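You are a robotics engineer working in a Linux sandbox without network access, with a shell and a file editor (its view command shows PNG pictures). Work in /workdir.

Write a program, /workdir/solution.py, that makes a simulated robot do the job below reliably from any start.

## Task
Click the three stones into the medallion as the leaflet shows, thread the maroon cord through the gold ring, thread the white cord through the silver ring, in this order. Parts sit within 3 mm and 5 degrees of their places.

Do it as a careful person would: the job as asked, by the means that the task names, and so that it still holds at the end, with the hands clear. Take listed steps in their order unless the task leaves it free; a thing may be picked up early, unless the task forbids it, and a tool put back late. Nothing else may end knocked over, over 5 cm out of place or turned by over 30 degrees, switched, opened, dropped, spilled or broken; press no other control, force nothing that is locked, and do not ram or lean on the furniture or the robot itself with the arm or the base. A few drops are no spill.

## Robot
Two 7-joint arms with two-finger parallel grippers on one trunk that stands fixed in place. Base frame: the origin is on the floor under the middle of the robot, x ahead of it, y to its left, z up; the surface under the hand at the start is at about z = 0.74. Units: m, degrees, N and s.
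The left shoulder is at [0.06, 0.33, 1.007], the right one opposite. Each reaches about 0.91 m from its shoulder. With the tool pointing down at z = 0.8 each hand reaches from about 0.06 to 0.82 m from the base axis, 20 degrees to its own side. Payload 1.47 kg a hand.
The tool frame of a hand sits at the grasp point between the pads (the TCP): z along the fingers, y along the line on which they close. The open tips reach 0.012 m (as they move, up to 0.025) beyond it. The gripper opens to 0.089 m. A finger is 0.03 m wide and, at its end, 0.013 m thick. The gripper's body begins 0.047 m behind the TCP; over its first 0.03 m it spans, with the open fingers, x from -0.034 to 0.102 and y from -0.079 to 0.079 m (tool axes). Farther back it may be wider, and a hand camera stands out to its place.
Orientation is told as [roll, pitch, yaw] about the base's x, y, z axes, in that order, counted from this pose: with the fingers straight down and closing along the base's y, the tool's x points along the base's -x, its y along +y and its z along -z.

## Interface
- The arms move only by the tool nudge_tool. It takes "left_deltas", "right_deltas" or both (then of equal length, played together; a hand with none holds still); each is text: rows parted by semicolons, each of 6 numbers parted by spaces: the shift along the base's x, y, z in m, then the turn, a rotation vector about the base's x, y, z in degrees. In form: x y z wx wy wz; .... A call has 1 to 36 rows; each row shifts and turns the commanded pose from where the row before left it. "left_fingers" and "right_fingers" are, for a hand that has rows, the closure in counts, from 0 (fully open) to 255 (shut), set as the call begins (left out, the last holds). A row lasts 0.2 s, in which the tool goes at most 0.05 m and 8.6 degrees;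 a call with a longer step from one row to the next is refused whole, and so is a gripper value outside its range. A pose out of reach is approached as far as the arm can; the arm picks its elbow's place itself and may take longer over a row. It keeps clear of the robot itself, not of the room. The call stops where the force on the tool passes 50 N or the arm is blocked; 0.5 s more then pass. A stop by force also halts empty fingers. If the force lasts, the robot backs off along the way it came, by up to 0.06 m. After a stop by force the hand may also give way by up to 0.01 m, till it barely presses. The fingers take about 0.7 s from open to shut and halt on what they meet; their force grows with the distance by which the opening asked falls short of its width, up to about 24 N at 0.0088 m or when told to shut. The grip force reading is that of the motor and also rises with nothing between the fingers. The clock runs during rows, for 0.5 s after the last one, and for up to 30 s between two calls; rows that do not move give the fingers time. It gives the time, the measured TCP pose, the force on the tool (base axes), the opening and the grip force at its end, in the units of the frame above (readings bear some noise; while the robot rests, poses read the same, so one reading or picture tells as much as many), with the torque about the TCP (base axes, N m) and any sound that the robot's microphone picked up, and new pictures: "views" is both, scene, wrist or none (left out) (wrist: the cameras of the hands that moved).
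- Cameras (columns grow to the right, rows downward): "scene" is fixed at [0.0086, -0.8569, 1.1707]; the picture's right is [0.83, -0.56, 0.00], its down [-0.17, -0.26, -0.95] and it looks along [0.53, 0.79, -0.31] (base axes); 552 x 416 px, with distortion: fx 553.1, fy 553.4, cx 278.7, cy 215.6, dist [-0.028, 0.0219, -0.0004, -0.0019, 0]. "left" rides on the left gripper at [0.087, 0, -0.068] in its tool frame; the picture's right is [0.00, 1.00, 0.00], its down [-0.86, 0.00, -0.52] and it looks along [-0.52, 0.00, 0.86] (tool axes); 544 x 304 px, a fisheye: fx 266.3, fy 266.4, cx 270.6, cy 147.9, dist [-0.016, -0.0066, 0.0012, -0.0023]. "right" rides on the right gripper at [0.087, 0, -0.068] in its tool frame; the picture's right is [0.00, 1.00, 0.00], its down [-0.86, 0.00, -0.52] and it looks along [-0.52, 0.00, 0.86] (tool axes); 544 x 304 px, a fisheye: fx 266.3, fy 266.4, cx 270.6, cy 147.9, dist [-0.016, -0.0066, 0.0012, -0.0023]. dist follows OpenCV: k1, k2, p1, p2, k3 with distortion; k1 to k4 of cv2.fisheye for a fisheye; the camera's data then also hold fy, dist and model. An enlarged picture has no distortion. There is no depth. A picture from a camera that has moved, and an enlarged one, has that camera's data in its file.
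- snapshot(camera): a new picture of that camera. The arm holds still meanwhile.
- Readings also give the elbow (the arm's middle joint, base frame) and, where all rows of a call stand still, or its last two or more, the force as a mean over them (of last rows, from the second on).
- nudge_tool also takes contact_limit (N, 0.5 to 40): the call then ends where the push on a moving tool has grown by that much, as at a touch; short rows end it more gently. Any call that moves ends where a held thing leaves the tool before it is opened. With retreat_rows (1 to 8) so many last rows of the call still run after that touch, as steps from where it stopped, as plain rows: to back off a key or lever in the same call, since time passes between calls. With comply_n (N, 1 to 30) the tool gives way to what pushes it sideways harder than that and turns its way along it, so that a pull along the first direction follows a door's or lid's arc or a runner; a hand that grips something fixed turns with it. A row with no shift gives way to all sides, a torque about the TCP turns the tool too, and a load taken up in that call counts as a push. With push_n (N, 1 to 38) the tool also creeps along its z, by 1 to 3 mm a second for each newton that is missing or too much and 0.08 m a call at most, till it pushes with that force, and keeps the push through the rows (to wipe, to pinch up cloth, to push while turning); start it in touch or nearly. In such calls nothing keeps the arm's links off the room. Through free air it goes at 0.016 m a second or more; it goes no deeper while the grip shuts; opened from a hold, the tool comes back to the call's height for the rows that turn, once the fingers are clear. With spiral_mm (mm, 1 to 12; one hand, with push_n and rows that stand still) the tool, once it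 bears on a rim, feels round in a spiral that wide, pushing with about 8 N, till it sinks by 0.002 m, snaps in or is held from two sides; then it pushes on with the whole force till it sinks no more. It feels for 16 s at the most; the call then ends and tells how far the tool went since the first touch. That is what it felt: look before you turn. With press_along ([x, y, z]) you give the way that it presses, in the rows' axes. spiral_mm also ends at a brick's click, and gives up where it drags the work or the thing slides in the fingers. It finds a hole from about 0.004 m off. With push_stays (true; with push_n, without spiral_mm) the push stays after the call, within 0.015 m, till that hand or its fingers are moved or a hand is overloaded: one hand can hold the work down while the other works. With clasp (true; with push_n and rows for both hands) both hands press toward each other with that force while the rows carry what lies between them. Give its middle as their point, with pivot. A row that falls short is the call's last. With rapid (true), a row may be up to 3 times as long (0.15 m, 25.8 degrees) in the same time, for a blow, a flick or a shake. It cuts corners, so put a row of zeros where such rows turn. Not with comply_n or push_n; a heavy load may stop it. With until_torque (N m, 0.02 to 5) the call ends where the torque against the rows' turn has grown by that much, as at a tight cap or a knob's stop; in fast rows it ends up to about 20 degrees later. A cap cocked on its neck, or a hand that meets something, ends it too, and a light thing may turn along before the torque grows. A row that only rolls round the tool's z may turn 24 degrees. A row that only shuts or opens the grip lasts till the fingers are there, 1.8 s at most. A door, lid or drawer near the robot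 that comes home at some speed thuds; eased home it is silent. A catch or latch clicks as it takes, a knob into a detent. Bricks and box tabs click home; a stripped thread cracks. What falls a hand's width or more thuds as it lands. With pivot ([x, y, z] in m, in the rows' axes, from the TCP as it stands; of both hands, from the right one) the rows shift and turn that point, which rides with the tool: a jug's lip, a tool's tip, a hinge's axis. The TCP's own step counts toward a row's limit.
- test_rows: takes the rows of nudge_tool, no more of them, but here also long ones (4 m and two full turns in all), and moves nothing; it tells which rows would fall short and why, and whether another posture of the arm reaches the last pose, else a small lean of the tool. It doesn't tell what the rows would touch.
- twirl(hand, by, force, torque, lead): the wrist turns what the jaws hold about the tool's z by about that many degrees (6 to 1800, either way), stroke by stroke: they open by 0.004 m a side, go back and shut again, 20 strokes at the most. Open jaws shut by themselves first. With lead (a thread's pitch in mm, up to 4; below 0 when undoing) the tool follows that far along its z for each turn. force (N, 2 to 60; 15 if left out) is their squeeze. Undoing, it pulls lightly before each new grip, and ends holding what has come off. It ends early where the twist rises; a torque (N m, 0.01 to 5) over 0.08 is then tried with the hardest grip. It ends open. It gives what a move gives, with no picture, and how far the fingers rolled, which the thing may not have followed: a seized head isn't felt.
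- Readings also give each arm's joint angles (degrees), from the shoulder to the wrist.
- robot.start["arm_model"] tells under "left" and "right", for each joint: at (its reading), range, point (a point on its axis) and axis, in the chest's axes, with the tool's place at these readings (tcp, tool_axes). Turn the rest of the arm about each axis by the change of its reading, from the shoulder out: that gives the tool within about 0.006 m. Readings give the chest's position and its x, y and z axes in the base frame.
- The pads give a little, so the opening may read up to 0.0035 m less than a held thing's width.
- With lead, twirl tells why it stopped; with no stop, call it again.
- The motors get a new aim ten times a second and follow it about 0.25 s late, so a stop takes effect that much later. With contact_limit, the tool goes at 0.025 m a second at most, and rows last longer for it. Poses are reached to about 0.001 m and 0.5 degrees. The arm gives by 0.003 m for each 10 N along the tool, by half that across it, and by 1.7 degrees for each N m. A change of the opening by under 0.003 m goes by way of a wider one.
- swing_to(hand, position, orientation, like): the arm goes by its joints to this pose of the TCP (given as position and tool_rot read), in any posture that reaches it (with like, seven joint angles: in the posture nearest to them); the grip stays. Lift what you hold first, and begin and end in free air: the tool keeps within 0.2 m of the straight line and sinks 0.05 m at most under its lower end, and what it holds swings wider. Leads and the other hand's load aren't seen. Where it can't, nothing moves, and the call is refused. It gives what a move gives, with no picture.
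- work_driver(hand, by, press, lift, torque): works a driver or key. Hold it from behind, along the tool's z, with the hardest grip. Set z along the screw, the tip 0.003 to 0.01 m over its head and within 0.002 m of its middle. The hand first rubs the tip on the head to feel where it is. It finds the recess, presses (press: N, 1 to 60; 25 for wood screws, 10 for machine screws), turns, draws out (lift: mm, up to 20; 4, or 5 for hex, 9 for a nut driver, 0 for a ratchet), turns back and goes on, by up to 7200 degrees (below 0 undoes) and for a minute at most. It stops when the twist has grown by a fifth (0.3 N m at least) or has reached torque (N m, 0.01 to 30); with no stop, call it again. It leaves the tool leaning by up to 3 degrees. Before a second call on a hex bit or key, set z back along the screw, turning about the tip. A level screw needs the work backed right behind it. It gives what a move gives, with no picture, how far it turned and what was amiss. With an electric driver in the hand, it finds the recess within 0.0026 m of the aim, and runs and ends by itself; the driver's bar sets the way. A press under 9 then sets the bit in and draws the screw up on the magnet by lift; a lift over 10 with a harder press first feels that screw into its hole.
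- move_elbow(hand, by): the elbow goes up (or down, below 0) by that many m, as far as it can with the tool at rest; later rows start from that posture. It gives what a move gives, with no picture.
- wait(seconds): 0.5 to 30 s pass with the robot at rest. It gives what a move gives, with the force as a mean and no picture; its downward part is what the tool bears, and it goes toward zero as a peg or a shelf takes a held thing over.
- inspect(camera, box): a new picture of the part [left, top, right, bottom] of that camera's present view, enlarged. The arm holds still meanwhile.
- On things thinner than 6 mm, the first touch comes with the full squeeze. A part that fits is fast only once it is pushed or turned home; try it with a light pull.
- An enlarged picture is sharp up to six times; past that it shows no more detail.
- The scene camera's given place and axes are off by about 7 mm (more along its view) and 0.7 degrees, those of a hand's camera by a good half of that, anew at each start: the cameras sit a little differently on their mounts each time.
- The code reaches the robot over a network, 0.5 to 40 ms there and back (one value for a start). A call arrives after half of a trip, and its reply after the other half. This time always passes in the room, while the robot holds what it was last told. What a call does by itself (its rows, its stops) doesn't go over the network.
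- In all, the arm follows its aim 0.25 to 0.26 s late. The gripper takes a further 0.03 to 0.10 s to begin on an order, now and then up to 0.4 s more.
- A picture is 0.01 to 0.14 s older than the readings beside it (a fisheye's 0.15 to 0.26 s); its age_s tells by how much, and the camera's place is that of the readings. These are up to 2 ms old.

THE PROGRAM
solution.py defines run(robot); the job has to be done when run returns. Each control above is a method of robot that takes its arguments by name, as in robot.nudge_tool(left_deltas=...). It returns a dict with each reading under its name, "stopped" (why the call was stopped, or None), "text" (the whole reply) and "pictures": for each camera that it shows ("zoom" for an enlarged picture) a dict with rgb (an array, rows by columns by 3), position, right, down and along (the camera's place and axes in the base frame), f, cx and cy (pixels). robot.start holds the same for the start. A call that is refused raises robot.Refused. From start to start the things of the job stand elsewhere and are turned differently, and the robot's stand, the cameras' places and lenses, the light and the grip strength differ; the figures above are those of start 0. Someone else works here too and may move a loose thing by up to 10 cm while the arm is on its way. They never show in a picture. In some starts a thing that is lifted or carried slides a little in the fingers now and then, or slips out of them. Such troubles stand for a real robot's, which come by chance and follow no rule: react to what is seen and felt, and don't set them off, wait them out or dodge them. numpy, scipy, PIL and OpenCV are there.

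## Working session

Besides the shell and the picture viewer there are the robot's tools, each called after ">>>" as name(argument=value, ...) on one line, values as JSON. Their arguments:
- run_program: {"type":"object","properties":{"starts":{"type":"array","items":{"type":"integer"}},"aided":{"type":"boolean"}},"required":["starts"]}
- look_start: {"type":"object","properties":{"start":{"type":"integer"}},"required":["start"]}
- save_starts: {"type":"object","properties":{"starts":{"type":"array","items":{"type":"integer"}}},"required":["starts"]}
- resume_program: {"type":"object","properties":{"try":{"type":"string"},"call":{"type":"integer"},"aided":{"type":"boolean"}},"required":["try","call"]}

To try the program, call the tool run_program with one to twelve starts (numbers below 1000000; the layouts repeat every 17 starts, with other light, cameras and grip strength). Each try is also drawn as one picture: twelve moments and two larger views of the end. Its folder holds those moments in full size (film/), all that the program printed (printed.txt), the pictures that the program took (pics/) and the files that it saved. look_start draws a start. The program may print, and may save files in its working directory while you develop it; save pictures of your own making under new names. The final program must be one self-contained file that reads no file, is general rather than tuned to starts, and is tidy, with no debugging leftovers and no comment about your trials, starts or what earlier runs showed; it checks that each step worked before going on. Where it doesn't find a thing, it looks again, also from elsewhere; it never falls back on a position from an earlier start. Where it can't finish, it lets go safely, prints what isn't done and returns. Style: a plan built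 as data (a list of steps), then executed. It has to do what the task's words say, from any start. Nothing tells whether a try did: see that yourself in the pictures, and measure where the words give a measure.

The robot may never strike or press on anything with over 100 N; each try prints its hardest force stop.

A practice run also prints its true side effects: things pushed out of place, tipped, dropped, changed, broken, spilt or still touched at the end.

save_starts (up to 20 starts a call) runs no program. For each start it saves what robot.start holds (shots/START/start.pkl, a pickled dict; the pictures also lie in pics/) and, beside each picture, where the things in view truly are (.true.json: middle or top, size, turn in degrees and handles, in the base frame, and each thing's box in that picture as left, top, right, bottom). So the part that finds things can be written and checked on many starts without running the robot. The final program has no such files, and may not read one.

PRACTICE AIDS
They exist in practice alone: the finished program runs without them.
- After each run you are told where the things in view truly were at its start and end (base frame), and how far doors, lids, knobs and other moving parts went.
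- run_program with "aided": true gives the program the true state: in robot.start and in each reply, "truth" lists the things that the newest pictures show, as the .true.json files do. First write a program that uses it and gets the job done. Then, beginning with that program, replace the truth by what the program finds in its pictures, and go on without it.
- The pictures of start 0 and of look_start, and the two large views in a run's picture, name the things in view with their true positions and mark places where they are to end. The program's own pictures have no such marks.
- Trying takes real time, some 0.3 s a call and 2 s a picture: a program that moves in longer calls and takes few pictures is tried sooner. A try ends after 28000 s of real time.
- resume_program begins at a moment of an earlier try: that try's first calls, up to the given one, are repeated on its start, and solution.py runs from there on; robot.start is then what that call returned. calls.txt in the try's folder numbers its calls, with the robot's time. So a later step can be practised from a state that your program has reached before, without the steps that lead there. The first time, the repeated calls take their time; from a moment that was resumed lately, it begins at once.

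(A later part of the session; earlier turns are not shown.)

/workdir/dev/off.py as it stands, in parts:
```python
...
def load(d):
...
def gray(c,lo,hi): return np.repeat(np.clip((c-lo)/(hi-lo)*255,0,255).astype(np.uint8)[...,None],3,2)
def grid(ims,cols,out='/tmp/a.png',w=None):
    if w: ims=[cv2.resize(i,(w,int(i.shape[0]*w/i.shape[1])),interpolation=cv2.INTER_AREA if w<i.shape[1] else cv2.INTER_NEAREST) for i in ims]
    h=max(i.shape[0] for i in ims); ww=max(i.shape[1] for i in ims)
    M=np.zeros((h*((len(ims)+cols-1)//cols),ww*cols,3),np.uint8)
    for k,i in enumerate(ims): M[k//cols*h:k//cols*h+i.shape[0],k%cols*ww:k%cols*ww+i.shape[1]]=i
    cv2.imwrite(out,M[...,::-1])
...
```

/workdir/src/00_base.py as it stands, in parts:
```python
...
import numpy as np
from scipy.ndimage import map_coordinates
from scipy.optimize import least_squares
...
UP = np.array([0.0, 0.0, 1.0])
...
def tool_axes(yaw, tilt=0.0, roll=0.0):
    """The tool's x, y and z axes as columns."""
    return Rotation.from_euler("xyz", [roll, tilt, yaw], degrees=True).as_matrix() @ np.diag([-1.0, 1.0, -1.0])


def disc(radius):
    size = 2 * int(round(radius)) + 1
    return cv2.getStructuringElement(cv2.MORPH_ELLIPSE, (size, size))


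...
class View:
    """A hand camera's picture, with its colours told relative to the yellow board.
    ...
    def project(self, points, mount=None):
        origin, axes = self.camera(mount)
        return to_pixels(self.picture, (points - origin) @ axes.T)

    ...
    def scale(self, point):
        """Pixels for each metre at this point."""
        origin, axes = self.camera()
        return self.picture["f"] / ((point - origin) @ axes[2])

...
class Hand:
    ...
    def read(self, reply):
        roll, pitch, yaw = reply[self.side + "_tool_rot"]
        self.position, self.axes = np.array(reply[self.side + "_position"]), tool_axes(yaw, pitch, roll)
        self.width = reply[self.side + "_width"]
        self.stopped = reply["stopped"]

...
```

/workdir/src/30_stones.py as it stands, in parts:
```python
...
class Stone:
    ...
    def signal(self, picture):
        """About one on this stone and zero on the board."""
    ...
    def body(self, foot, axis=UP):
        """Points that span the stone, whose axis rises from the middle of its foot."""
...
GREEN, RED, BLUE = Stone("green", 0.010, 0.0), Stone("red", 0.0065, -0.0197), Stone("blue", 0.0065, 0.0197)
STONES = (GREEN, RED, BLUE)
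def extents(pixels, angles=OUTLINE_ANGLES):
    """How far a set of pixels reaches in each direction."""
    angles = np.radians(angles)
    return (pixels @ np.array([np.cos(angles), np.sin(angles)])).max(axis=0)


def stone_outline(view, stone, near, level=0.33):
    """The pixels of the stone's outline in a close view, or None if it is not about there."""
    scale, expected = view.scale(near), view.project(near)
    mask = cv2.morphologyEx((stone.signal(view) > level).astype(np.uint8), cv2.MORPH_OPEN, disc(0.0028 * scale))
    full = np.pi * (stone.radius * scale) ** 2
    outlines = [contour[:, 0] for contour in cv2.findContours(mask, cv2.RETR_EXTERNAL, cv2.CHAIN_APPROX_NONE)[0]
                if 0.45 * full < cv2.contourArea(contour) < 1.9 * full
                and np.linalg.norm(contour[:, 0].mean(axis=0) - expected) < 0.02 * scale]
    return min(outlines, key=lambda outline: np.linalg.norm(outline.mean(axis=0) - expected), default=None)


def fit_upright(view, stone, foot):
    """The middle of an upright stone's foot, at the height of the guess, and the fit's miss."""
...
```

>>> run_program(starts=[34,35,36,37,38,39,40,41], aided=true)

```text
start 34: the program ran to its end; ended at 109 s after 66 calls; force stops 0; side effects: none; picture: runs/014_start34/film.png
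truly, at the start (base frame, m): green stone middle [0.341, 0.088, 0.757], turned 143.0 degrees; red stone middle [0.271, -0.188, 0.757], turned 172.0 degrees; blue stone middle [0.305, 0.062, 0.757], turned -45.0 degrees; maroon cord middle [0.394, 0.094, 0.753]; gold ring top [0.395, -0.106, 0.821], turned 0.0 degrees; white cord middle [0.394, -0.382, 0.753]; silver ring top [0.395, -0.184, 0.821], turned -180.0 degrees; gold medallion middle [0.395, -0.145, 0.821], turned -90.0 degrees; yellow work board middle [0.385, -0.145, 0.778], turned -90.0 degrees; yellow rope middle [0.598, -0.315, 0.747]; yellow rope brass end middle [0.598, -0.157, 0.748], turned -1.0 degrees; red rope brass end middle [0.628, -0.348, 0.748], turned 178.0 degrees; red rope middle [0.628, -0.145, 0.746]
truly, at the end (base frame, m): green stone middle [0.396, -0.145, 0.82], turned 134.0 degrees; red stone middle [0.271, -0.188, 0.757], turned 172.0 degrees; blue stone middle [0.305, 0.062, 0.757], turned -45.0 degrees; maroon cord middle [0.394, 0.094, 0.753]; gold ring top [0.395, -0.106, 0.821], turned 0.0 degrees; white cord middle [0.394, -0.382, 0.753]; silver ring top [0.396, -0.184, 0.821], turned -180.0 degrees; gold medallion middle [0.396, -0.145, 0.821], turned -90.0 degrees; yellow rope brass end middle [0.598, -0.473, 0.748], turned 178.0 degrees; blue napkin middle [0.332, -0.767, 0.754]; yellow rope middle [0.598, -0.315, 0.747]
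Done: find the medallion.
Done: calibrate the right camera.
Done: calibrate the left camera.
Done: click in the green stone.
Stopped: the red stone is not in its cup. Not done: click in the red stone; click in the blue stone.

start 35: the program ran to its end; ended at 89 s after 50 calls; force stops 0; side effects: none; picture: runs/014_start35/film.png
truly, at the start (base frame, m): green stone middle [0.264, -0.223, 0.757], turned 143.0 degrees; red stone middle [0.232, -0.036, 0.757], turned 54.0 degrees; blue stone middle [0.261, -0.115, 0.757], turned -101.0 degrees; maroon cord middle [0.394, 0.144, 0.753]; gold ring top [0.395, -0.056, 0.821], turned 0.0 degrees; white cord middle [0.394, -0.332, 0.753]; silver ring top [0.395, -0.134, 0.821], turned -180.0 degrees; gold medallion middle [0.395, -0.095, 0.821], turned -90.0 degrees; yellow work board middle [0.385, -0.095, 0.778], turned -90.0 degrees; yellow rope middle [0.598, -0.265, 0.747]; red rope brass end middle [0.628, -0.298, 0.748], turned 178.0 degrees; yellow rope brass end middle [0.598, -0.107, 0.748], turned -1.0 degrees; blue rope middle [0.598, 0.075, 0.747]; yellow rope brass end middle [0.598, -0.423, 0.748], turned 178.0 degrees; red rope middle [0.628, -0.095, 0.746]; blue rope brass end middle [0.598, 0.188, 0.748], turned -1.0 degrees
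truly, at the end (base frame, m): green stone middle [0.264, -0.223, 0.757], turned 143.0 degrees; red stone middle [0.232, -0.036, 0.757], turned 54.0 degrees; blue stone middle [0.261, -0.115, 0.757], turned -101.0 degrees; maroon cord middle [0.394, 0.144, 0.753]; gold ring top [0.395, -0.056, 0.821], turned 0.0 degrees; white cord middle [0.394, -0.332, 0.753]; silver ring top [0.395, -0.134, 0.821], turned -180.0 degrees; blue napkin middle [0.332, -0.717, 0.754]; yellow rope brass end middle [0.598, -0.423, 0.748], turned 178.0 degrees; red tea towel middle [0.542, -0.704, 0.756]
Done: find the medallion.
Done: calibrate the right camera.
Done: calibrate the left camera.
Stopped: the green stone is not in its cup. Not done: click in the green stone; click in the red stone; click in the blue stone.

start 36: the program ran to its end; ended at 125 s after 68 calls; force stops 0; side effects: none; picture: runs/014_start36/film.png
truly, at the start (base frame, m): green stone middle [0.241, -0.115, 0.757], turned 124.0 degrees; red stone middle [0.332, -0.073, 0.757], turned 28.0 degrees; blue stone middle [0.248, 0.139, 0.757], turned 166.0 degrees; maroon cord middle [0.394, 0.244, 0.753]; gold ring top [0.395, 0.044, 0.821], turned 0.0 degrees; white cord middle [0.394, -0.232, 0.753]; silver ring top [0.395, -0.034, 0.821], turned -180.0 degrees; gold medallion middle [0.395, 0.005, 0.821], turned -90.0 degrees; blue rope middle [0.598, 0.175, 0.747]; blue rope brass end middle [0.598, 0.288, 0.748], turned -1.0 degrees; yellow work board middle [0.385, 0.005, 0.778], turned -90.0 degrees; red rope brass end middle [0.628, 0.208, 0.748], turned -1.0 degrees; blue rope brass end middle [0.598, 0.062, 0.748], turned 178.0 degrees; yellow rope brass end middle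 [0.598, -0.007, 0.748], turned -1.0 degrees; red rope middle [0.628, 0.005, 0.746]
truly, at the end (base frame, m): green stone middle [0.396, 0.005, 0.82], turned 170.0 degrees; red stone middle [0.332, -0.073, 0.757], turned 28.0 degrees; blue stone middle [0.248, 0.139, 0.757], turned 166.0 degrees; maroon cord middle [0.394, 0.244, 0.753]; gold ring top [0.396, 0.044, 0.821], turned 0.0 degrees; white cord middle [0.394, -0.232, 0.753]; silver ring top [0.396, -0.034, 0.821], turned 180.0 degrees; blue napkin middle [0.332, -0.617, 0.754]; red tea towel middle [0.541, -0.604, 0.756]; yellow rope brass end middle [0.598, -0.323, 0.748], turned 178.0 degrees
Done: find the medallion.
Done: calibrate the right camera.
Done: calibrate the left camera.
Done: click in the green stone.
Stopped: the red stone is not in its cup. Not done: click in the red stone; click in the blue stone.

start 37: the program ran to its end; ended at 116 s after 70 calls; force stops 0; side effects: none; picture: runs/014_start37/film.png
truly, at the start (base frame, m): green stone middle [0.286, -0.138, 0.757], turned 16.0 degrees; red stone middle [0.241, -0.022, 0.757], turned 5.0 degrees; blue stone middle [0.334, -0.072, 0.757], turned -177.0 degrees; maroon cord middle [0.394, 0.244, 0.753]; gold ring top [0.395, 0.044, 0.821], turned 0.0 degrees; white cord middle [0.394, -0.232, 0.753]; silver ring top [0.395, -0.034, 0.821], turned -180.0 degrees; gold medallion middle [0.395, 0.005, 0.821], turned -90.0 degrees; yellow rope middle [0.598, -0.165, 0.747]; blue rope middle [0.598, 0.175, 0.747]; yellow work board middle [0.385, 0.005, 0.778], turned -90.0 degrees; yellow rope brass end middle [0.598, -0.323, 0.748], turned 178.0 degrees; red rope brass end middle [0.628, -0.198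, 0.748], turned 178.0 degrees; blue rope brass end middle [0.598, 0.288, 0.748], turned -1.0 degrees; red rope brass end middle [0.628, 0.208, 0.748], turned -1.0 degrees; blue rope brass end middle [0.598, 0.062, 0.748], turned 178.0 degrees
truly, at the end (base frame, m): green stone middle [0.395, 0.004, 0.82], turned 66.0 degrees; red stone middle [0.241, -0.022, 0.757], turned 5.0 degrees; blue stone middle [0.334, -0.072, 0.757], turned -177.0 degrees; maroon cord middle [0.394, 0.244, 0.753]; gold ring top [0.395, 0.043, 0.821], turned -1.0 degrees; white cord middle [0.394, -0.232, 0.753]; silver ring top [0.394, -0.035, 0.821], turned 179.0 degrees; blue napkin middle [0.332, -0.617, 0.754]; red tea towel middle [0.542, -0.604, 0.756]; yellow rope brass end middle [0.598, -0.323, 0.748], turned 178.0 degrees
Done: find the medallion.
Done: calibrate the right camera.
Done: calibrate the left camera.
Done: click in the green stone.
Stopped: the red stone is not in its cup. Not done: click in the red stone; click in the blue stone.

start 38: the program ran to its end; ended at 152 s after 74 calls; force stops 0; side effects: none; picture: runs/014_start38/film.png
truly, at the start (base frame, m): green stone middle [0.278, -0.168, 0.757], turned -105.0 degrees; red stone middle [0.341, -0.024, 0.757], turned -39.0 degrees; blue stone middle [0.309, 0.179, 0.757], turned 36.0 degrees; maroon cord middle [0.394, 0.194, 0.753]; gold ring top [0.395, -0.006, 0.821], turned 0.0 degrees; white cord middle [0.394, -0.282, 0.753]; silver ring top [0.395, -0.084, 0.821], turned -180.0 degrees; gold medallion middle [0.395, -0.045, 0.821], turned -90.0 degrees; yellow rope middle [0.598, -0.215, 0.747]; yellow rope brass end middle [0.598, -0.373, 0.748], turned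 178.0 degrees; red rope brass end middle [0.628, -0.248, 0.748], turned 178.0 degrees; yellow work board middle [0.385, -0.045, 0.778], turned -90.0 degrees
truly, at the end (base frame, m): green stone middle [0.395, -0.045, 0.82], turned -106.0 degrees; red stone middle [0.341, -0.024, 0.757], turned -39.0 degrees; blue stone middle [0.309, 0.179, 0.757], turned 36.0 degrees; maroon cord middle [0.394, 0.194, 0.753]; gold ring top [0.395, -0.006, 0.821], turned 0.0 degrees; white cord middle [0.394, -0.282, 0.753]; silver ring top [0.395, -0.084, 0.821], turned -180.0 degrees; blue napkin middle [0.332, -0.667, 0.754]; red tea towel middle [0.542, -0.654, 0.756]; yellow rope brass end middle [0.598, -0.373, 0.748], turned 178.0 degrees
Done: find the medallion.
Done: calibrate the right camera.
Done: calibrate the left camera.
Done: click in the green stone.
Stopped: the red stone is not in its cup. Not done: click in the red stone; click in the blue stone.

start 39: the program ran to its end; ended at 111 s after 69 calls; force stops 0; side effects: none; picture: runs/014_start39/film.png
truly, at the start (base frame, m): green stone middle [0.354, 0.213, 0.757], turned 142.0 degrees; red stone middle [0.302, 0.042, 0.757], turned 145.0 degrees; blue stone middle [0.359, -0.116, 0.757], turned 98.0 degrees; maroon cord middle [0.394, 0.244, 0.753]; gold ring top [0.395, 0.044, 0.821], turned 0.0 degrees; white cord middle [0.394, -0.232, 0.753]; silver ring top [0.395, -0.034, 0.821], turned -180.0 degrees; gold medallion middle [0.395, 0.005, 0.821], turned -90.0 degrees; yellow rope middle [0.598, -0.165, 0.747]; yellow work board middle [0.385, 0.005, 0.778], turned -90.0 degrees; red rope brass end middle [0.628, -0.198, 0.748], turned 178.0 degrees; yellow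 rope brass end middle [0.598, -0.323, 0.748], turned 178.0 degrees; yellow rope brass end middle [0.598, -0.007, 0.748], turned -1.0 degrees; red rope middle [0.628, 0.005, 0.746]
truly, at the end (base frame, m): green stone middle [0.395, 0.005, 0.82], turned -168.0 degrees; red stone middle [0.302, 0.042, 0.757], turned 145.0 degrees; blue stone middle [0.359, -0.116, 0.757], turned 98.0 degrees; maroon cord middle [0.394, 0.244, 0.753]; gold ring top [0.395, 0.044, 0.821], turned 0.0 degrees; white cord middle [0.394, -0.232, 0.753]; silver ring top [0.395, -0.034, 0.821], turned -180.0 degrees; blue napkin middle [0.332, -0.617, 0.754]; red tea towel middle [0.542, -0.604, 0.756]; yellow rope brass end middle [0.598, -0.323, 0.748], turned 178.0 degrees
Done: find the medallion.
Done: calibrate the right camera.
Done: calibrate the left camera.
Done: click in the green stone.
Stopped: the red stone is not in its cup. Not done: click in the red stone; click in the blue stone.

start 40: the program ran to its end; ended at 146 s after 85 calls; force stops 0; side effects: none; picture: runs/014_start40/film.png
truly, at the start (base frame, m): green stone middle [0.35, 0.093, 0.757], turned 139.0 degrees; red stone middle [0.402, 0.024, 0.757], turned -99.0 degrees; blue stone middle [0.316, -0.194, 0.757], turned -174.0 degrees; maroon cord middle [0.444, 0.194, 0.753]; gold ring top [0.445, -0.006, 0.821], turned 0.0 degrees; white cord middle [0.444, -0.282, 0.753]; silver ring top [0.445, -0.084, 0.821], turned -180.0 degrees; gold medallion middle [0.445, -0.045, 0.821], turned -90.0 degrees; yellow work board middle [0.435, -0.045, 0.778], turned -90.0 degrees; blue rope middle [0.648, 0.125, 0.747]
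truly, at the end (base frame, m): green stone middle [0.445, -0.045, 0.82], turned -170.0 degrees; red stone middle [0.425, -0.044, 0.82], turned -15.0 degrees; blue stone middle [0.465, -0.047, 0.82], turned 135.0 degrees; maroon cord middle [0.444, 0.194, 0.753]; gold ring top [0.447, -0.007, 0.821], turned -3.0 degrees; white cord middle [0.444, -0.282, 0.753]; silver ring top [0.442, -0.084, 0.821], turned 177.0 degrees; blue napkin middle [0.382, -0.667, 0.754]; red tea towel middle [0.592, -0.654, 0.756]
Done: find the medallion.
Done: calibrate the right camera.
Done: calibrate the left camera.
Done: click in the green stone.
Done: click in the red stone.
Done: click in the blue stone.

start 41: the program ran to its end; ended at 91 s after 50 calls; force stops 0; side effects: none; picture: runs/014_start41/film.png
truly, at the start (base frame, m): green stone middle [0.29, 0.051, 0.757], turned -59.0 degrees; red stone middle [0.294, -0.001, 0.757], turned -86.0 degrees; blue stone middle [0.313, -0.149, 0.757], turned -122.0 degrees; maroon cord middle [0.444, 0.244, 0.753]; gold ring top [0.445, 0.044, 0.821], turned 0.0 degrees; white cord middle [0.444, -0.232, 0.753]; silver ring top [0.445, -0.034, 0.821], turned -180.0 degrees; gold medallion middle [0.445, 0.005, 0.821], turned -90.0 degrees; yellow work board middle [0.435, 0.005, 0.778], turned -90.0 degrees; yellow rope middle [0.648, -0.165, 0.747]; yellow rope brass end middle [0.648, -0.323, 0.748], turned 178.0 degrees; red rope brass end middle [0.678, -0.198, 0.748], turned 178.0 degrees; yellow rope brass end middle [0.648, -0.007, 0.748], turned -1.0 degrees; blue rope middle [0.648, 0.175, 0.747]; blue rope brass end middle [0.648, 0.062, 0.748], turned 178.0 degrees
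truly, at the end (base frame, m): green stone middle [0.29, 0.051, 0.757], turned -59.0 degrees; red stone middle [0.294, -0.001, 0.757], turned -86.0 degrees; blue stone middle [0.313, -0.149, 0.757], turned -122.0 degrees; maroon cord middle [0.444, 0.244, 0.753]; gold ring top [0.445, 0.044, 0.821], turned 0.0 degrees; white cord middle [0.444, -0.232, 0.753]; silver ring top [0.445, -0.034, 0.821], turned -180.0 degrees; blue napkin middle [0.382, -0.617, 0.754]; red tea towel middle [0.592, -0.604, 0.756]
Done: find the medallion.
Done: calibrate the right camera.
Done: calibrate the left camera.
Stopped: the green stone is not in its cup. Not done: click in the green stone; click in the red stone; click in the blue stone.
```

```bash
cd /workdir && for s in 34 35 40; do echo == $s; grep -v "spot\|calibrated" runs/014_start$s/notes.txt | cut -c1-170 | head -40; done
```

```text
== 34
[30] upright green [0.3415 0.0873 0.752 ] grow -0.79 miss 0.57
[33] upright green [0.3423 0.0879 0.752 ] grow -0.68 miss 0.51
[36] grasp left 190 [-0.3722 -0.     28.528 ] 0.0193
[39] track True [ 0.3963 -0.1456  0.8205] -0.6099682969732687
[40] held green [-0.342   0.8081] miss 0.03
[41]   !! nudge_tool ['heard: snap'] stopped in row 16 (left hand): the force on the tool changed by as much as was asked; the commanded pose now lies on the row's line, 
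[41] touch [0.2651 0.4608 1.2801] ['heard: snap'] stopped in row 16 (left hand): the force on the tool changed by as much as was asked; the commanded pose now lies on the
[43] released []
[47] upright red [ 0.2734 -0.1894  0.752 ] grow -1.32 miss 0.76
[47] no grip
[51] upright red [ 0.2731 -0.1894  0.752 ] grow -1.30 miss 0.77
[51] no grip
[55] upright red [ 0.273  -0.1892  0.752 ] grow -1.31 miss 0.75
[55] no grip
[59] upright red [ 0.273  -0.1893  0.752 ] grow -1.32 miss 0.75
[59] no grip
[63] upright red [ 0.2734 -0.1893  0.752 ] grow -1.32 miss 0.77
[63] no grip
== 35
[31] upright green [ 0.2639 -0.2244  0.7518] grow -0.75 miss 0.68
[31] no grip
[35] upright green [ 0.2646 -0.2247  0.7518] grow -0.80 miss 0.69
[35] no grip
[39] upright green [ 0.2639 -0.2242  0.7518] grow -0.81 miss 0.69
[39] no grip
[43] upright green [ 0.2646 -0.2242  0.7518] grow -0.80 miss 0.70
[43] no grip
[47] upright green [ 0.2639 -0.2245  0.7518] grow -0.82 miss 0.69
[47] no grip
== 40
[30] upright green [0.3506 0.0943 0.752 ] grow -0.54 miss 0.44
[33] upright green [0.351  0.0935 0.752 ] grow -0.53 miss 0.33
[37] grasp left 130 [ 0.5276  0.     29.0036] 0.0201
[40] track True [ 0.4462 -0.0436  0.8205] -0.508765769670786
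[41] held green [-1.5836 -1.0966] miss 0.06
[42] touch [ 0.0689 -0.4434 -0.5239] [] stopped in row 17 (left hand): the force on the tool changed by as much as was asked; the commanded pose now lies on the row's lin
[43]   !! nudge_tool ['heard: snap'] stopped in row 3 (left hand): it sank and bears again, or is held from two sides; the commanded pose is now the measured one
[43] spiral [-0.3311 -0.6434 -1.5239] ['heard: snap'] stopped in row 3 (left hand): it sank and bears again, or is held from two sides; the commanded pose is now the meas
[45] released []
[49] upright red [0.4031 0.0246 0.752 ] grow -0.69 miss 0.42
[52] upright red [0.4021 0.0259 0.752 ] grow -0.44 miss 0.27
[55] grasp left 270 [-7.2911  0.     29.2671] 0.0129
[59] track True [ 0.4455 -0.0436  0.8206] 0.5543437578469909
[60] held red [-2.748   0.4696] miss 0.02
[61] touch [0.5276 0.205  1.857 ] [] stopped in row 16 (left hand): the force on the tool changed by as much as was asked; the commanded pose now lies on the row's line, 
[62]   !! nudge_tool ['heard: snap'] stopped in row 3 (left hand): it sank and bears again, or is held from two sides; the commanded pose is now the measured one
[62] spiral [-3.2724 -0.195  -0.643 ] ['heard: snap'] stopped in row 3 (left hand): it sank and bears again, or is held from two sides; the commanded pose is now the meas
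[64] released []
[69] upright blue [ 0.3159 -0.1941  0.7521] grow -0.29 miss 0.10
[72] upright blue [ 0.3161 -0.1949  0.7521] grow -0.33 miss 0.07
[75] grasp right -130 [-6.0055 -0.     28.4237] 0.0127
[78] track True [ 0.4443 -0.0453  0.8206] -1.1744674873928163
[80]   !! nudge_tool ['heard: snap'] stopped in row 17 (right hand): the force on the tool changed by as much as was asked; the commanded pose now lies on the row's line,
[80] touch [-0.1284 -1.051  -0.4981] ['heard: snap'] stopped in row 17 (right hand): the force on the tool changed by as much as was asked; the commanded pose now lies on
[82] released []
```

```bash
cd /workdir && cat > dev/t6.py <<'E'
from off import *
ims=[]
for s,i,st in ((34,30,GREEN),(34,33,GREEN),(34,47,RED),(35,31,GREEN),(40,49,RED),(40,60,RED),(40,79,BLUE),(40,41,GREEN)):
    log,H,V,T=load(f'../runs/014_start{s}')
    v=View(log[i][2]['pictures']['zoom'],H['left'])
    c=lambda im: im[100:444,100:444]
    ims+=[c(v.rgb),c(gray(st.signal(v),0,1.2)),c(gray(v.blue,-0.5,1.5))]
grid(ims,6,w=300)
E
cd dev && python t6.py
```

```text
(no output)
```

View /tmp/a.png

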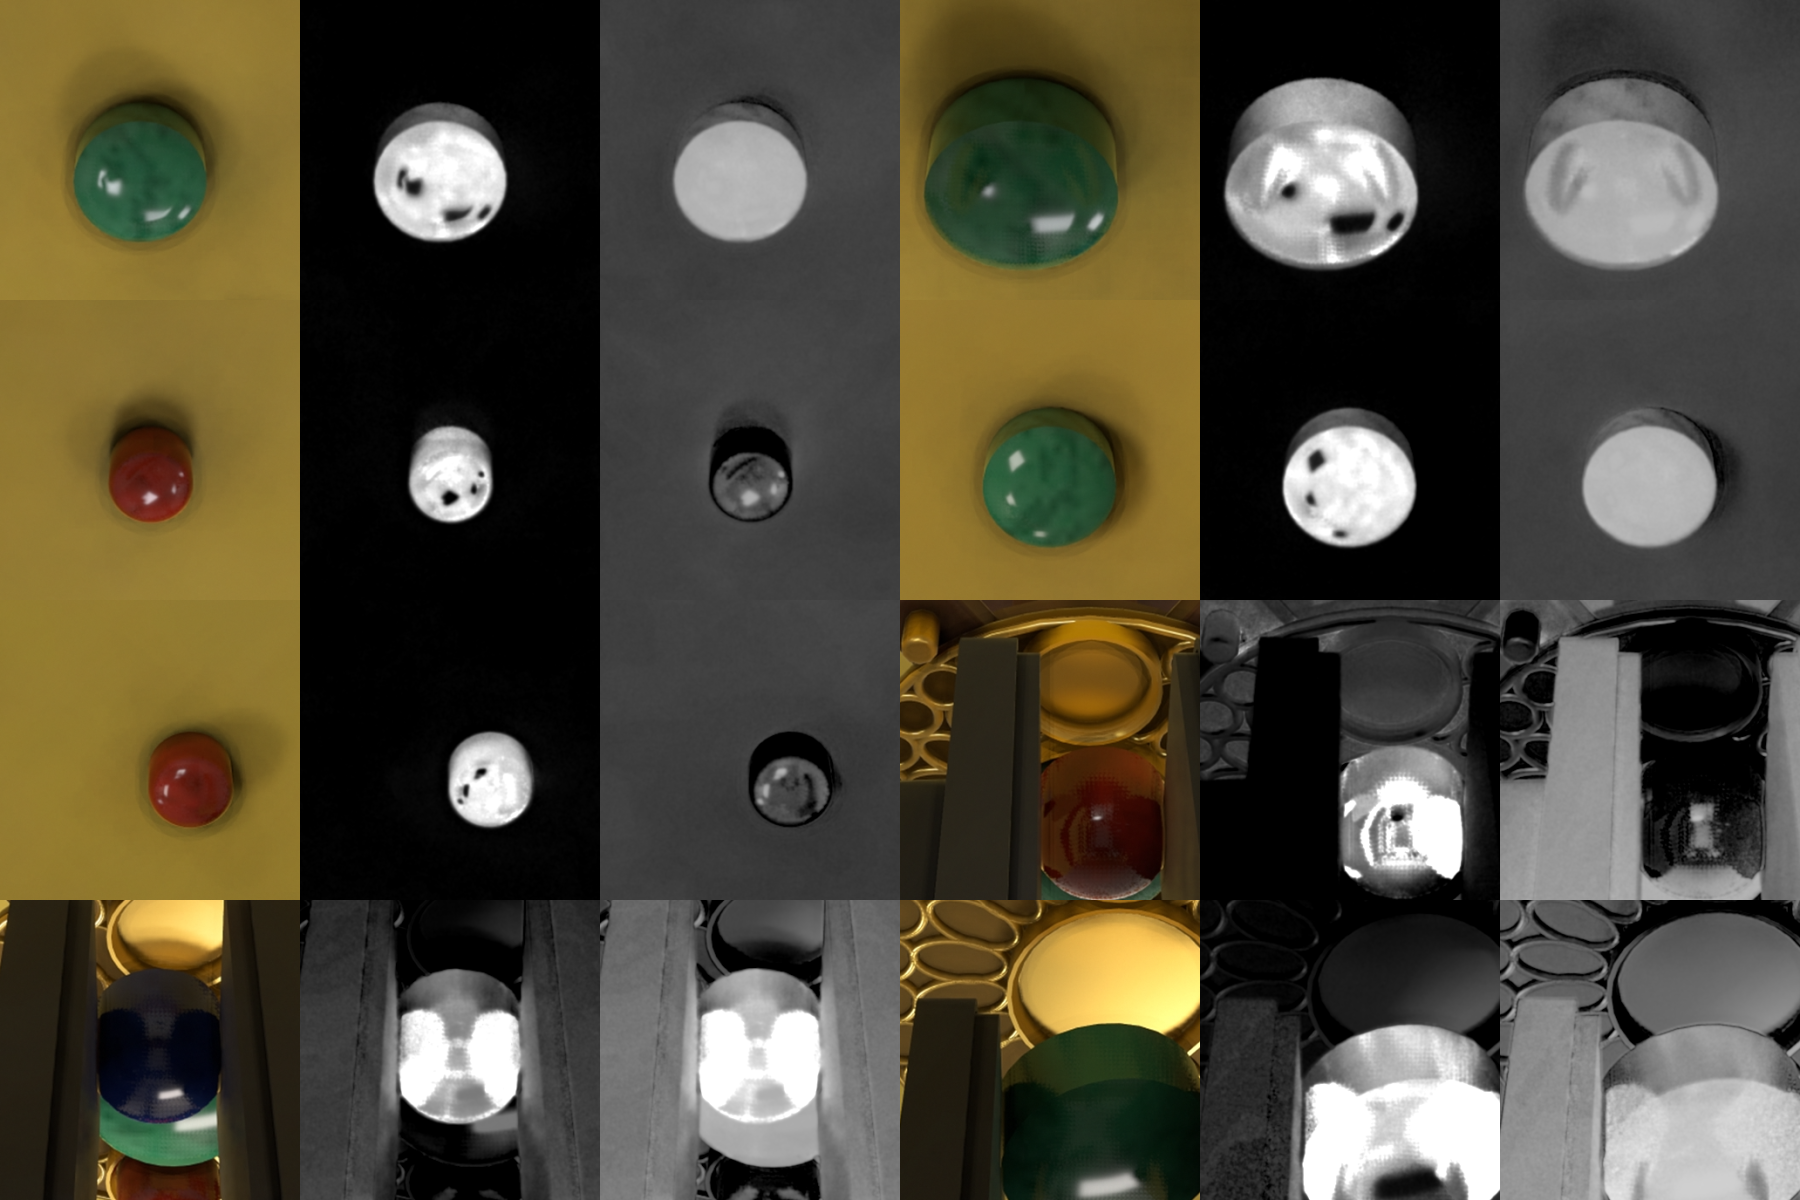

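```bash
cd /workdir && python - <<'E'
p='/workdir/src/30_stones.py'; s=open(p).read()
s=s.replace('''def stone_outline(view, stone, near, level=0.33):''','''def stone_outline(view, stone, near, level=0.22):''')
s=s.replace('''    mask = cv2.morphologyEx((stone.signal(view) > level).astype(np.uint8), cv2.MORPH_OPEN, disc(0.0028 * scale))
''','''    mask = cv2.morphologyEx((stone.signal(view) > level).astype(np.uint8), cv2.MORPH_CLOSE, disc(0.0008 * scale))
    mask = cv2.morphologyEx(binary_fill_holes(mask).astype(np.uint8), cv2.MORPH_OPEN, disc(0.0028 * scale))
''')
open(p,'w').write(s)
p='/workdir/src/00_base.py'; s=open(p).read()
s=s.replace("from scipy.ndimage import map_coordinates","from scipy.ndimage import binary_fill_holes, map_coordinates")
open(p,'w').write(s)
E
cat >> dev/off.py <<'E'
import re
def mounts(d,H):
    for l in open(d+'/notes.txt'):
        if 'calibrated' in l:
            side=l.split()[2]; H[side].mount=np.array([float(x) for x in re.findall(r'\[([^\]]*)\]',l)[-1].split()])/1e3
def notes(d,key): return [(int(l[1:l.index(']')]),l) for l in open(d+'/notes.txt') if key in l]
def pose_at(log,i,side):
    while side+'_position' not in log[i][2]: i-=1
    r=log[i][2]; a=r[side+'_tool_rot']; return np.array(r[side+'_position']),tool_axes(a[2],a[1],a[0]),r
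E
cat > dev/t7.py <<'E'
from off import *
import off
S={s.name:s for s in STONES}
for d in sorted(glob.glob('../runs/014_*')):
    log,H,V,T=load(d); mounts(d,H); seen=set()
    for i,l in notes(d,'upright'):
        n=l.split()[2]; side=log[i][1]['camera']
        v=View(log[i][2]['pictures']['zoom'],H[side]); key=(n,round(v.picture['position'][2],2))
        if key in seen: continue
        seen.add(key)
        t=[t for t in log[i][2]['truth'] if t['name']==n+' stone'][0]
        off.note=lambda *a: print(d[-2:],i,a[1],(a[2]-t['centre'])[:2]*1e3,a[3])
        fit_upright(v,S[n],np.array([*t['centre'][:2],0.752]))
    for i,l in notes(d,'held'):
        n=l.split()[2]; side=log[i][1]['camera']; p,R,r=pose_at(log,i,side)
        t=[t for t in log[i][2]['truth'] if t['name']==n+' stone'][0]
        g=[x for j,x in notes(d,'grasp') if j<i][-1]
        print('   ',g.strip(),'|',l.strip(),'| true',(np.array(t['centre'])-p)@R*1e3+[0,0,5.5],t['tilt'],t['foot_top_z'])
E
cd dev && python t7.py
```

```text
34 30 green [ 0.399 -0.353] grow -0.26 miss 0.16
34 33 green [ 1.039 -0.432] grow -0.36 miss 0.11
34 47 red [ 1.013 -0.723] grow -0.21 miss 0.05
    [36] grasp left 190 [-0.3722 -0.     28.528 ] 0.0193 | [40] held green [-0.342   0.8081] miss 0.03 | true [-1.782 -0.541 29.093] 0 [0.828, 0.839]
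35 31 green [-0.357 -0.92 ] grow -0.28 miss 0.14
36 30 green [0.523 0.668] grow -0.28 miss 0.22
36 33 green [0.925 0.198] grow -0.32 miss 0.13
36 49 red [-1.345  0.111] grow -0.22 miss 0.13
    [36] grasp left 130 [ 1.7565  0.     28.8313] 0.0204 | [40] held green [-1.3196  0.23  ] miss 0.07 | true [ 0.724  0.437 27.502] 8 [0.829, 0.842]Traceback (most recent call last):
  File "/workdir/dev/t7.py", line 15, in <module>
    n=l.split()[2]; side=log[i][1]['camera']; p,R,r=pose_at(log,i,side)
                         ~~~~~~~~~^^^^^^^^^^
KeyError: 'camera'
```

```bash
cd /workdir/dev && sed -i "s/notes(d,'held')/notes(d,'] held')/; s/notes(d,'grasp')/notes(d,'] grasp')/" t7.py && python t7.py | cut -c1-200; for s in 36 37 38 39; do grep "touch\|spiral\|released" ../runs/014_start$s/notes.txt | cut -c1-70; done
```

```text
34 30 green [ 0.399 -0.353] grow -0.26 miss 0.16
34 33 green [ 1.039 -0.432] grow -0.36 miss 0.11
34 47 red [ 1.013 -0.723] grow -0.21 miss 0.05
    [36] grasp left 190 [-0.3722 -0.     28.528 ] 0.0193 | [40] held green [-0.342   0.8081] miss 0.03 | true [-1.782 -0.541 29.093] 0 [0.828, 0.839]
35 31 green [-0.357 -0.92 ] grow -0.28 miss 0.14
36 30 green [0.523 0.668] grow -0.28 miss 0.22
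36 33 green [0.925 0.198] grow -0.32 miss 0.13
36 49 red [-1.345  0.111] grow -0.22 miss 0.13
    [36] grasp left 130 [ 1.7565  0.     28.8313] 0.0204 | [40] held green [-1.3196  0.23  ] miss 0.07 | true [ 0.724  0.437 27.502] 8 [0.829, 0.842]
37 30 green [ 0.273 -0.447] grow -0.28 miss 0.19
37 37 green [ 1.026 -1.398] grow -0.38 miss 0.12
37 51 red [ 0.701 -0.808] grow -0.24 miss 0.07
    [40] grasp left 130 [-0.0231 -0.     28.3469] 0.0197 | [44] held green [-1.965  1.184] miss 0.13 | true [-1.78  -0.294 27.994] 0 [0.831, 0.842]
38 30 green [ 1.211 -0.334] grow -0.25 miss 0.18
38 38 green [-0.805  0.691] grow -0.27 miss 0.21
38 41 green [-0.561  1.428] grow -0.37 miss 0.10
38 55 red [-1.178  0.535] grow -0.27 miss 0.09
    [44] grasp right -190 [ 1.6745  0.     28.3442] 0.0191 | [48] held green [-1.7965 -0.7041] miss 0.04 | true [ 1.202  0.211 28.701] 1 [0.83, 0.841]
39 30 green [-0.789 -0.474] grow -0.25 miss 0.15
39 33 green [-0.299 -0.541] grow -0.35 miss 0.14
39 50 red [-0.702 -0.497] grow -0.22 miss 0.06
39 58 red [-0.663 -0.438] grow -0.21 miss 0.05
    [39] grasp left 130 [ 0.4966  0.     29.5106] 0.0192 | [43] held green [-2.0486  0.3335] miss 0.11 | true [ 0.     0.142 29.6  ] 0 [0.831, 0.842]
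40 30 green [0.498 1.22 ] grow -0.24 miss 0.15
40 33 green [0.985 0.693] grow -0.35 miss 0.11
40 49 red [0.514 0.653] grow -0.26 miss 0.12
40 52 red [0.019 1.755] grow -0.28 miss 0.12
40 69 blue [-0.095 -0.118] grow -0.18 miss 0.09
40 72 blue [ 0.107 -0.977] grow -0.24 miss 0.07
    [37] grasp left 130 [ 0.5276  0.     29.0036] 0.0201 | [41] held green [-1.5836 -1.0966] miss 0.06 | true [ 0.223 -0.161 27.801] 8 [0.83, 0.844]
    [55] grasp left 270 [-7.2911  0.     29.2671] 0.0129 | [60] held red [-2.748   0.4696] miss 0.02 | true [-8.9   -0.027 29.8  ] 0 [0.829, 0.84]
41 31 green [0.751 1.687] grow -0.31 miss 0.14
[41] touch [ 0.7414 -0.6218 -0.1224] [] stopped in row 17 (left hand):
[42] spiral [ 0.5414 -0.3218 -1.7224] ['heard: snap'] stopped in row 3
[44] released []
[45] touch [ 0.4415  0.1355 -0.3017] ['heard: snap'] stopped in row 17
[47] released []
[49] touch [ 0.3007 -0.3142  0.2064] ['heard: snap'] stopped in row 17
[51] released []
[44] touch [ 0.5259 -0.1228 -0.3073] ['heard: snap'] stopped in row 17
[46] released []
```

```bash
cd /workdir/dev && cat > t8.py <<'E'
from off import *
import off
S={s.name:s for s in STONES}
ims=[]
for d in sorted(glob.glob('../runs/014_*')):
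    log,H,V,T=load(d); mounts(d,H)
    for j,g in notes(d,'] grasp'):
        i=[i for i,l in notes(d,'] track') if i>j][0]+1
        n=[l for k,l in notes(d,'upright') if k<j][-1].split()[2]
        side=log[i][1]['camera']; p,R,r=pose_at(log,i,side)
        held=np.array([float(x) for x in re.findall(r'\[([^\]]*)\]',g)[-1].split()])/1e3
        v=View(log[i][2]['pictures']['zoom'],H[side]); im=v.rgb.copy(); im=np.clip((im/255.)**0.6*255,0,255).astype(np.uint8)
        sg=gray(S[n].signal(v),0,1.2)
        for u in v.project(S[n].body(p+R@held)[:96]): 
            cv2.circle(im,np.int32(u).tolist(),1,(255,0,255),-1); cv2.circle(sg,np.int32(u).tolist(),1,(255,0,255),-1)
        ims+=[im[60:460,72:472],sg[60:460,72:472]]
grid(ims,4,w=400)
E
python t8.py
```

```text
(no output)
```

View /tmp/a.png

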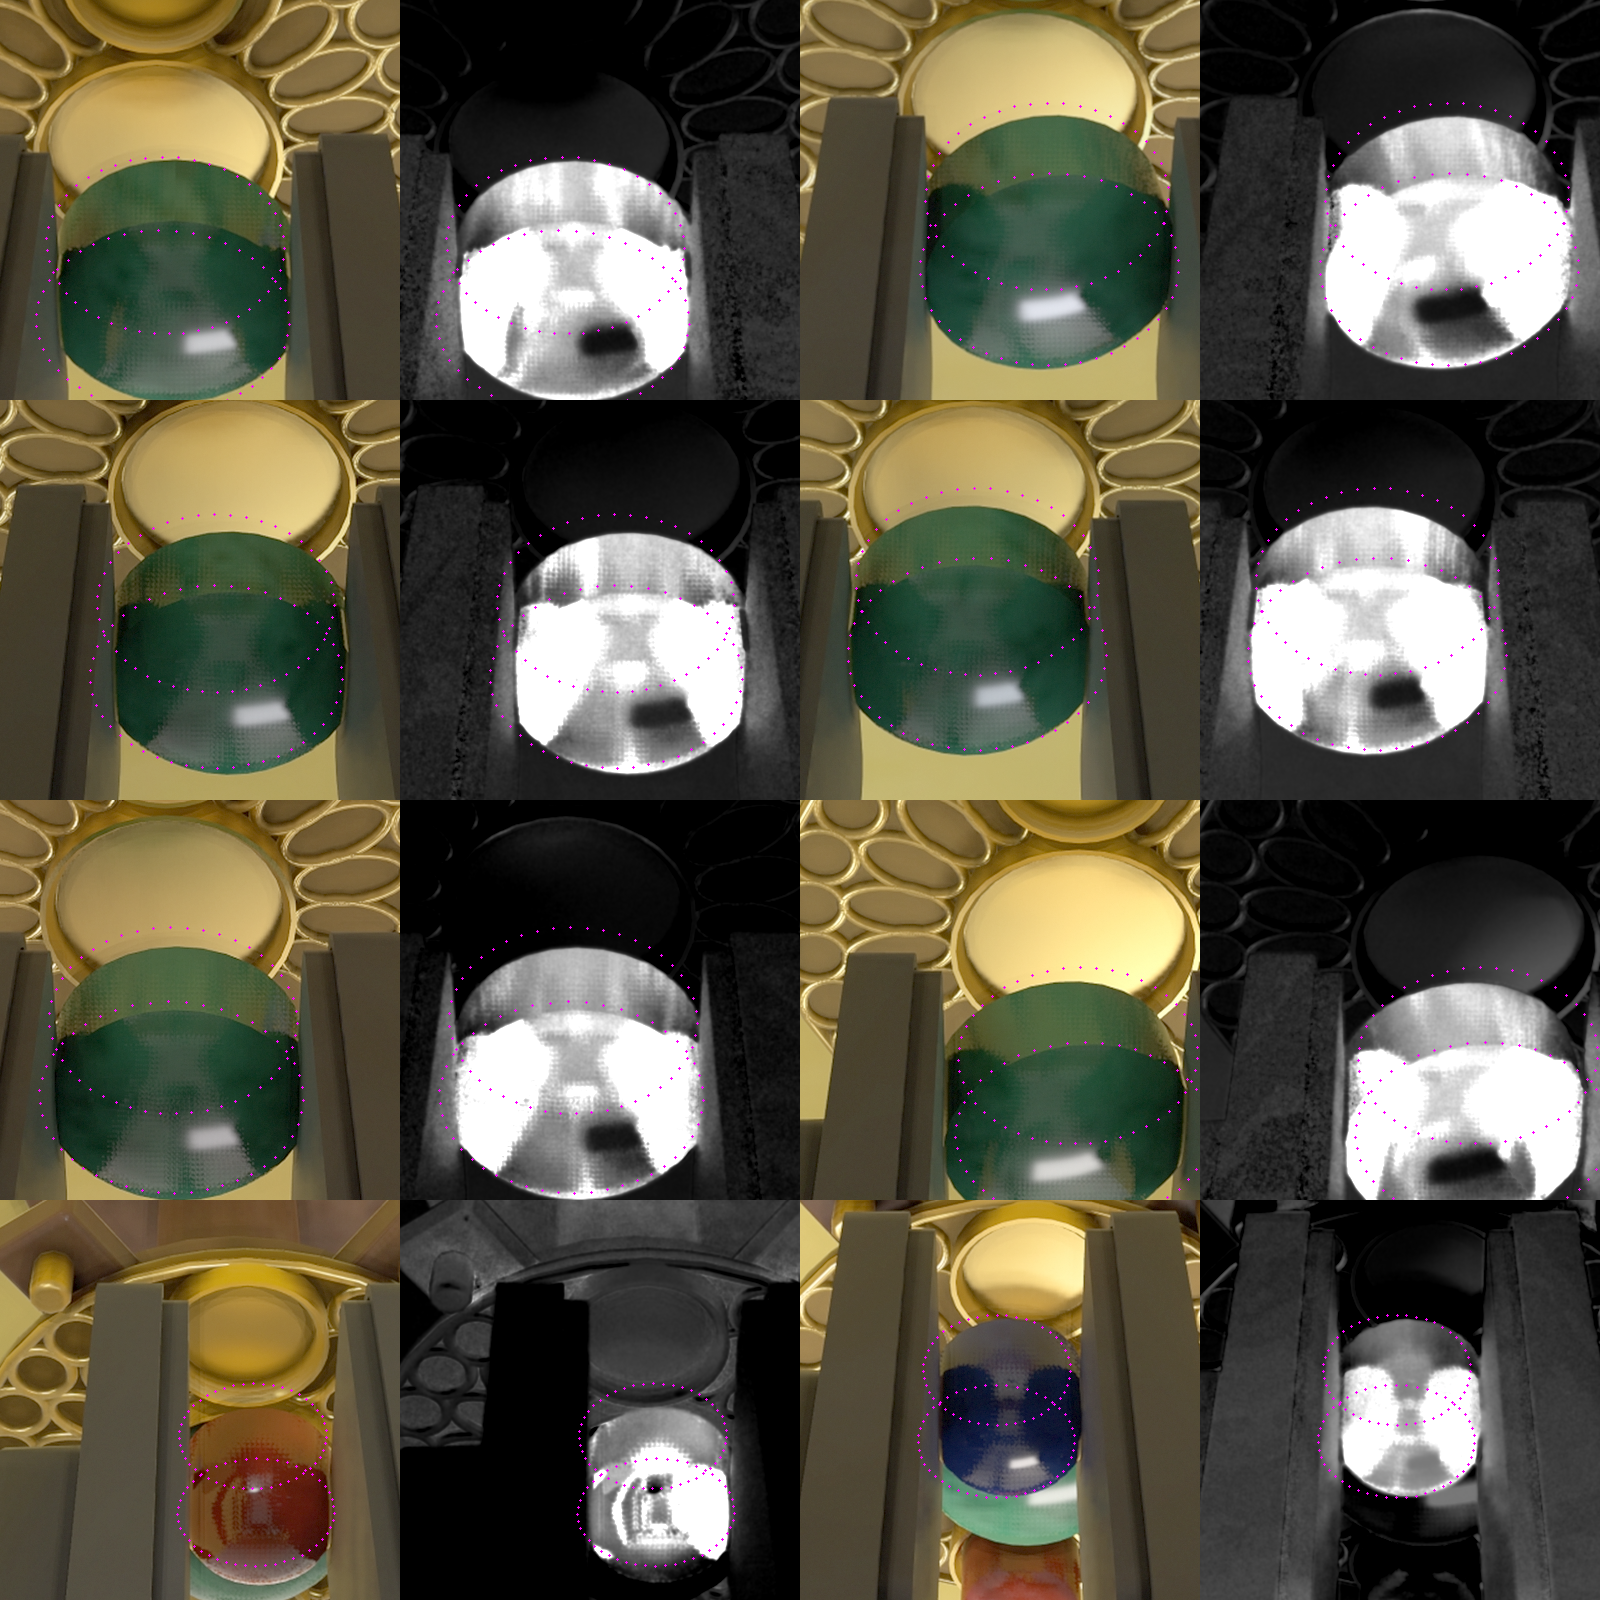

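```bash
cd /workdir/dev && cat > t9.py <<'E'
from off import *
import off
S={s.name:s for s in STONES}
D={'green':[],'small':[]}
for d in sorted(glob.glob('../runs/014_*')):
    log,H,V,T=load(d); mounts(d,H); seen=set()
    for i,l in notes(d,'upright'):
        n=l.split()[2]; side=log[i][1]['camera']
        v=View(log[i][2]['pictures']['zoom'],H[side]); key=(n,round(v.picture['position'][2],2))
        if key in seen: continue
        seen.add(key)
        t=[t for t in log[i][2]['truth'] if t['name']==n+' stone'][0]
        f=np.array([*t['centre'][:2],0.752])
        D['green' if n=='green' else 'small'].append((v,f,extents(stone_outline(v,S[n],f)),v.scale(f)))
a=np.radians(np.arange(0,360,5))[:,None]; C=np.cos(a)*[1,0,0]+np.sin(a)*[0,1,0]
for k,r in (('green',10),('small',6.5)):
    def body(r,w,e,r0):
        return np.concatenate([C*r0]+[C*r*s+UP*(11-(11-w)*s**e) for s in np.linspace(0.3,1,10)])*1e-3
    def res(x):
        return np.concatenate([(extents(v.project(body(*x[:4])+f+np.r_[x[4+2*i:6+2*i],0]*1e-3))-s)/sc*1e3 for i,(v,f,s,sc) in enumerate(D[k])])
    F=least_squares(res,np.r_[r,7.5,2,r,np.zeros(2*len(D[k]))],loss='soft_l1',f_scale=0.1)
    print(k,F.x[:4],np.sqrt(np.mean(F.fun**2)),F.x[4:].reshape(-1,2).T)
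E
python t9.py
```

```text
green [9.999 8.027 3.716 9.503] 0.10173491901283895 [[ 0.591  1.167 -0.227  0.672  1.036  0.413  1.111  1.316 -0.618 -0.424 -0.665 -0.208  0.639  1.08   0.902]
 [-0.327 -0.425 -0.769  0.53   0.103 -0.583 -1.495 -0.485  0.658  1.402 -0.631 -0.644  1.086  0.613  1.83 ]]
small [6.414 7.625 3.283 6.419] 0.07120477739615386 [[ 0.848 -1.365  0.533 -0.982 -0.856 -0.812  0.535  0.045 -0.261 -0.091]
 [-0.527  0.367 -0.618  0.407 -0.311 -0.247  0.389  1.445 -0.306 -1.23 ]]
```

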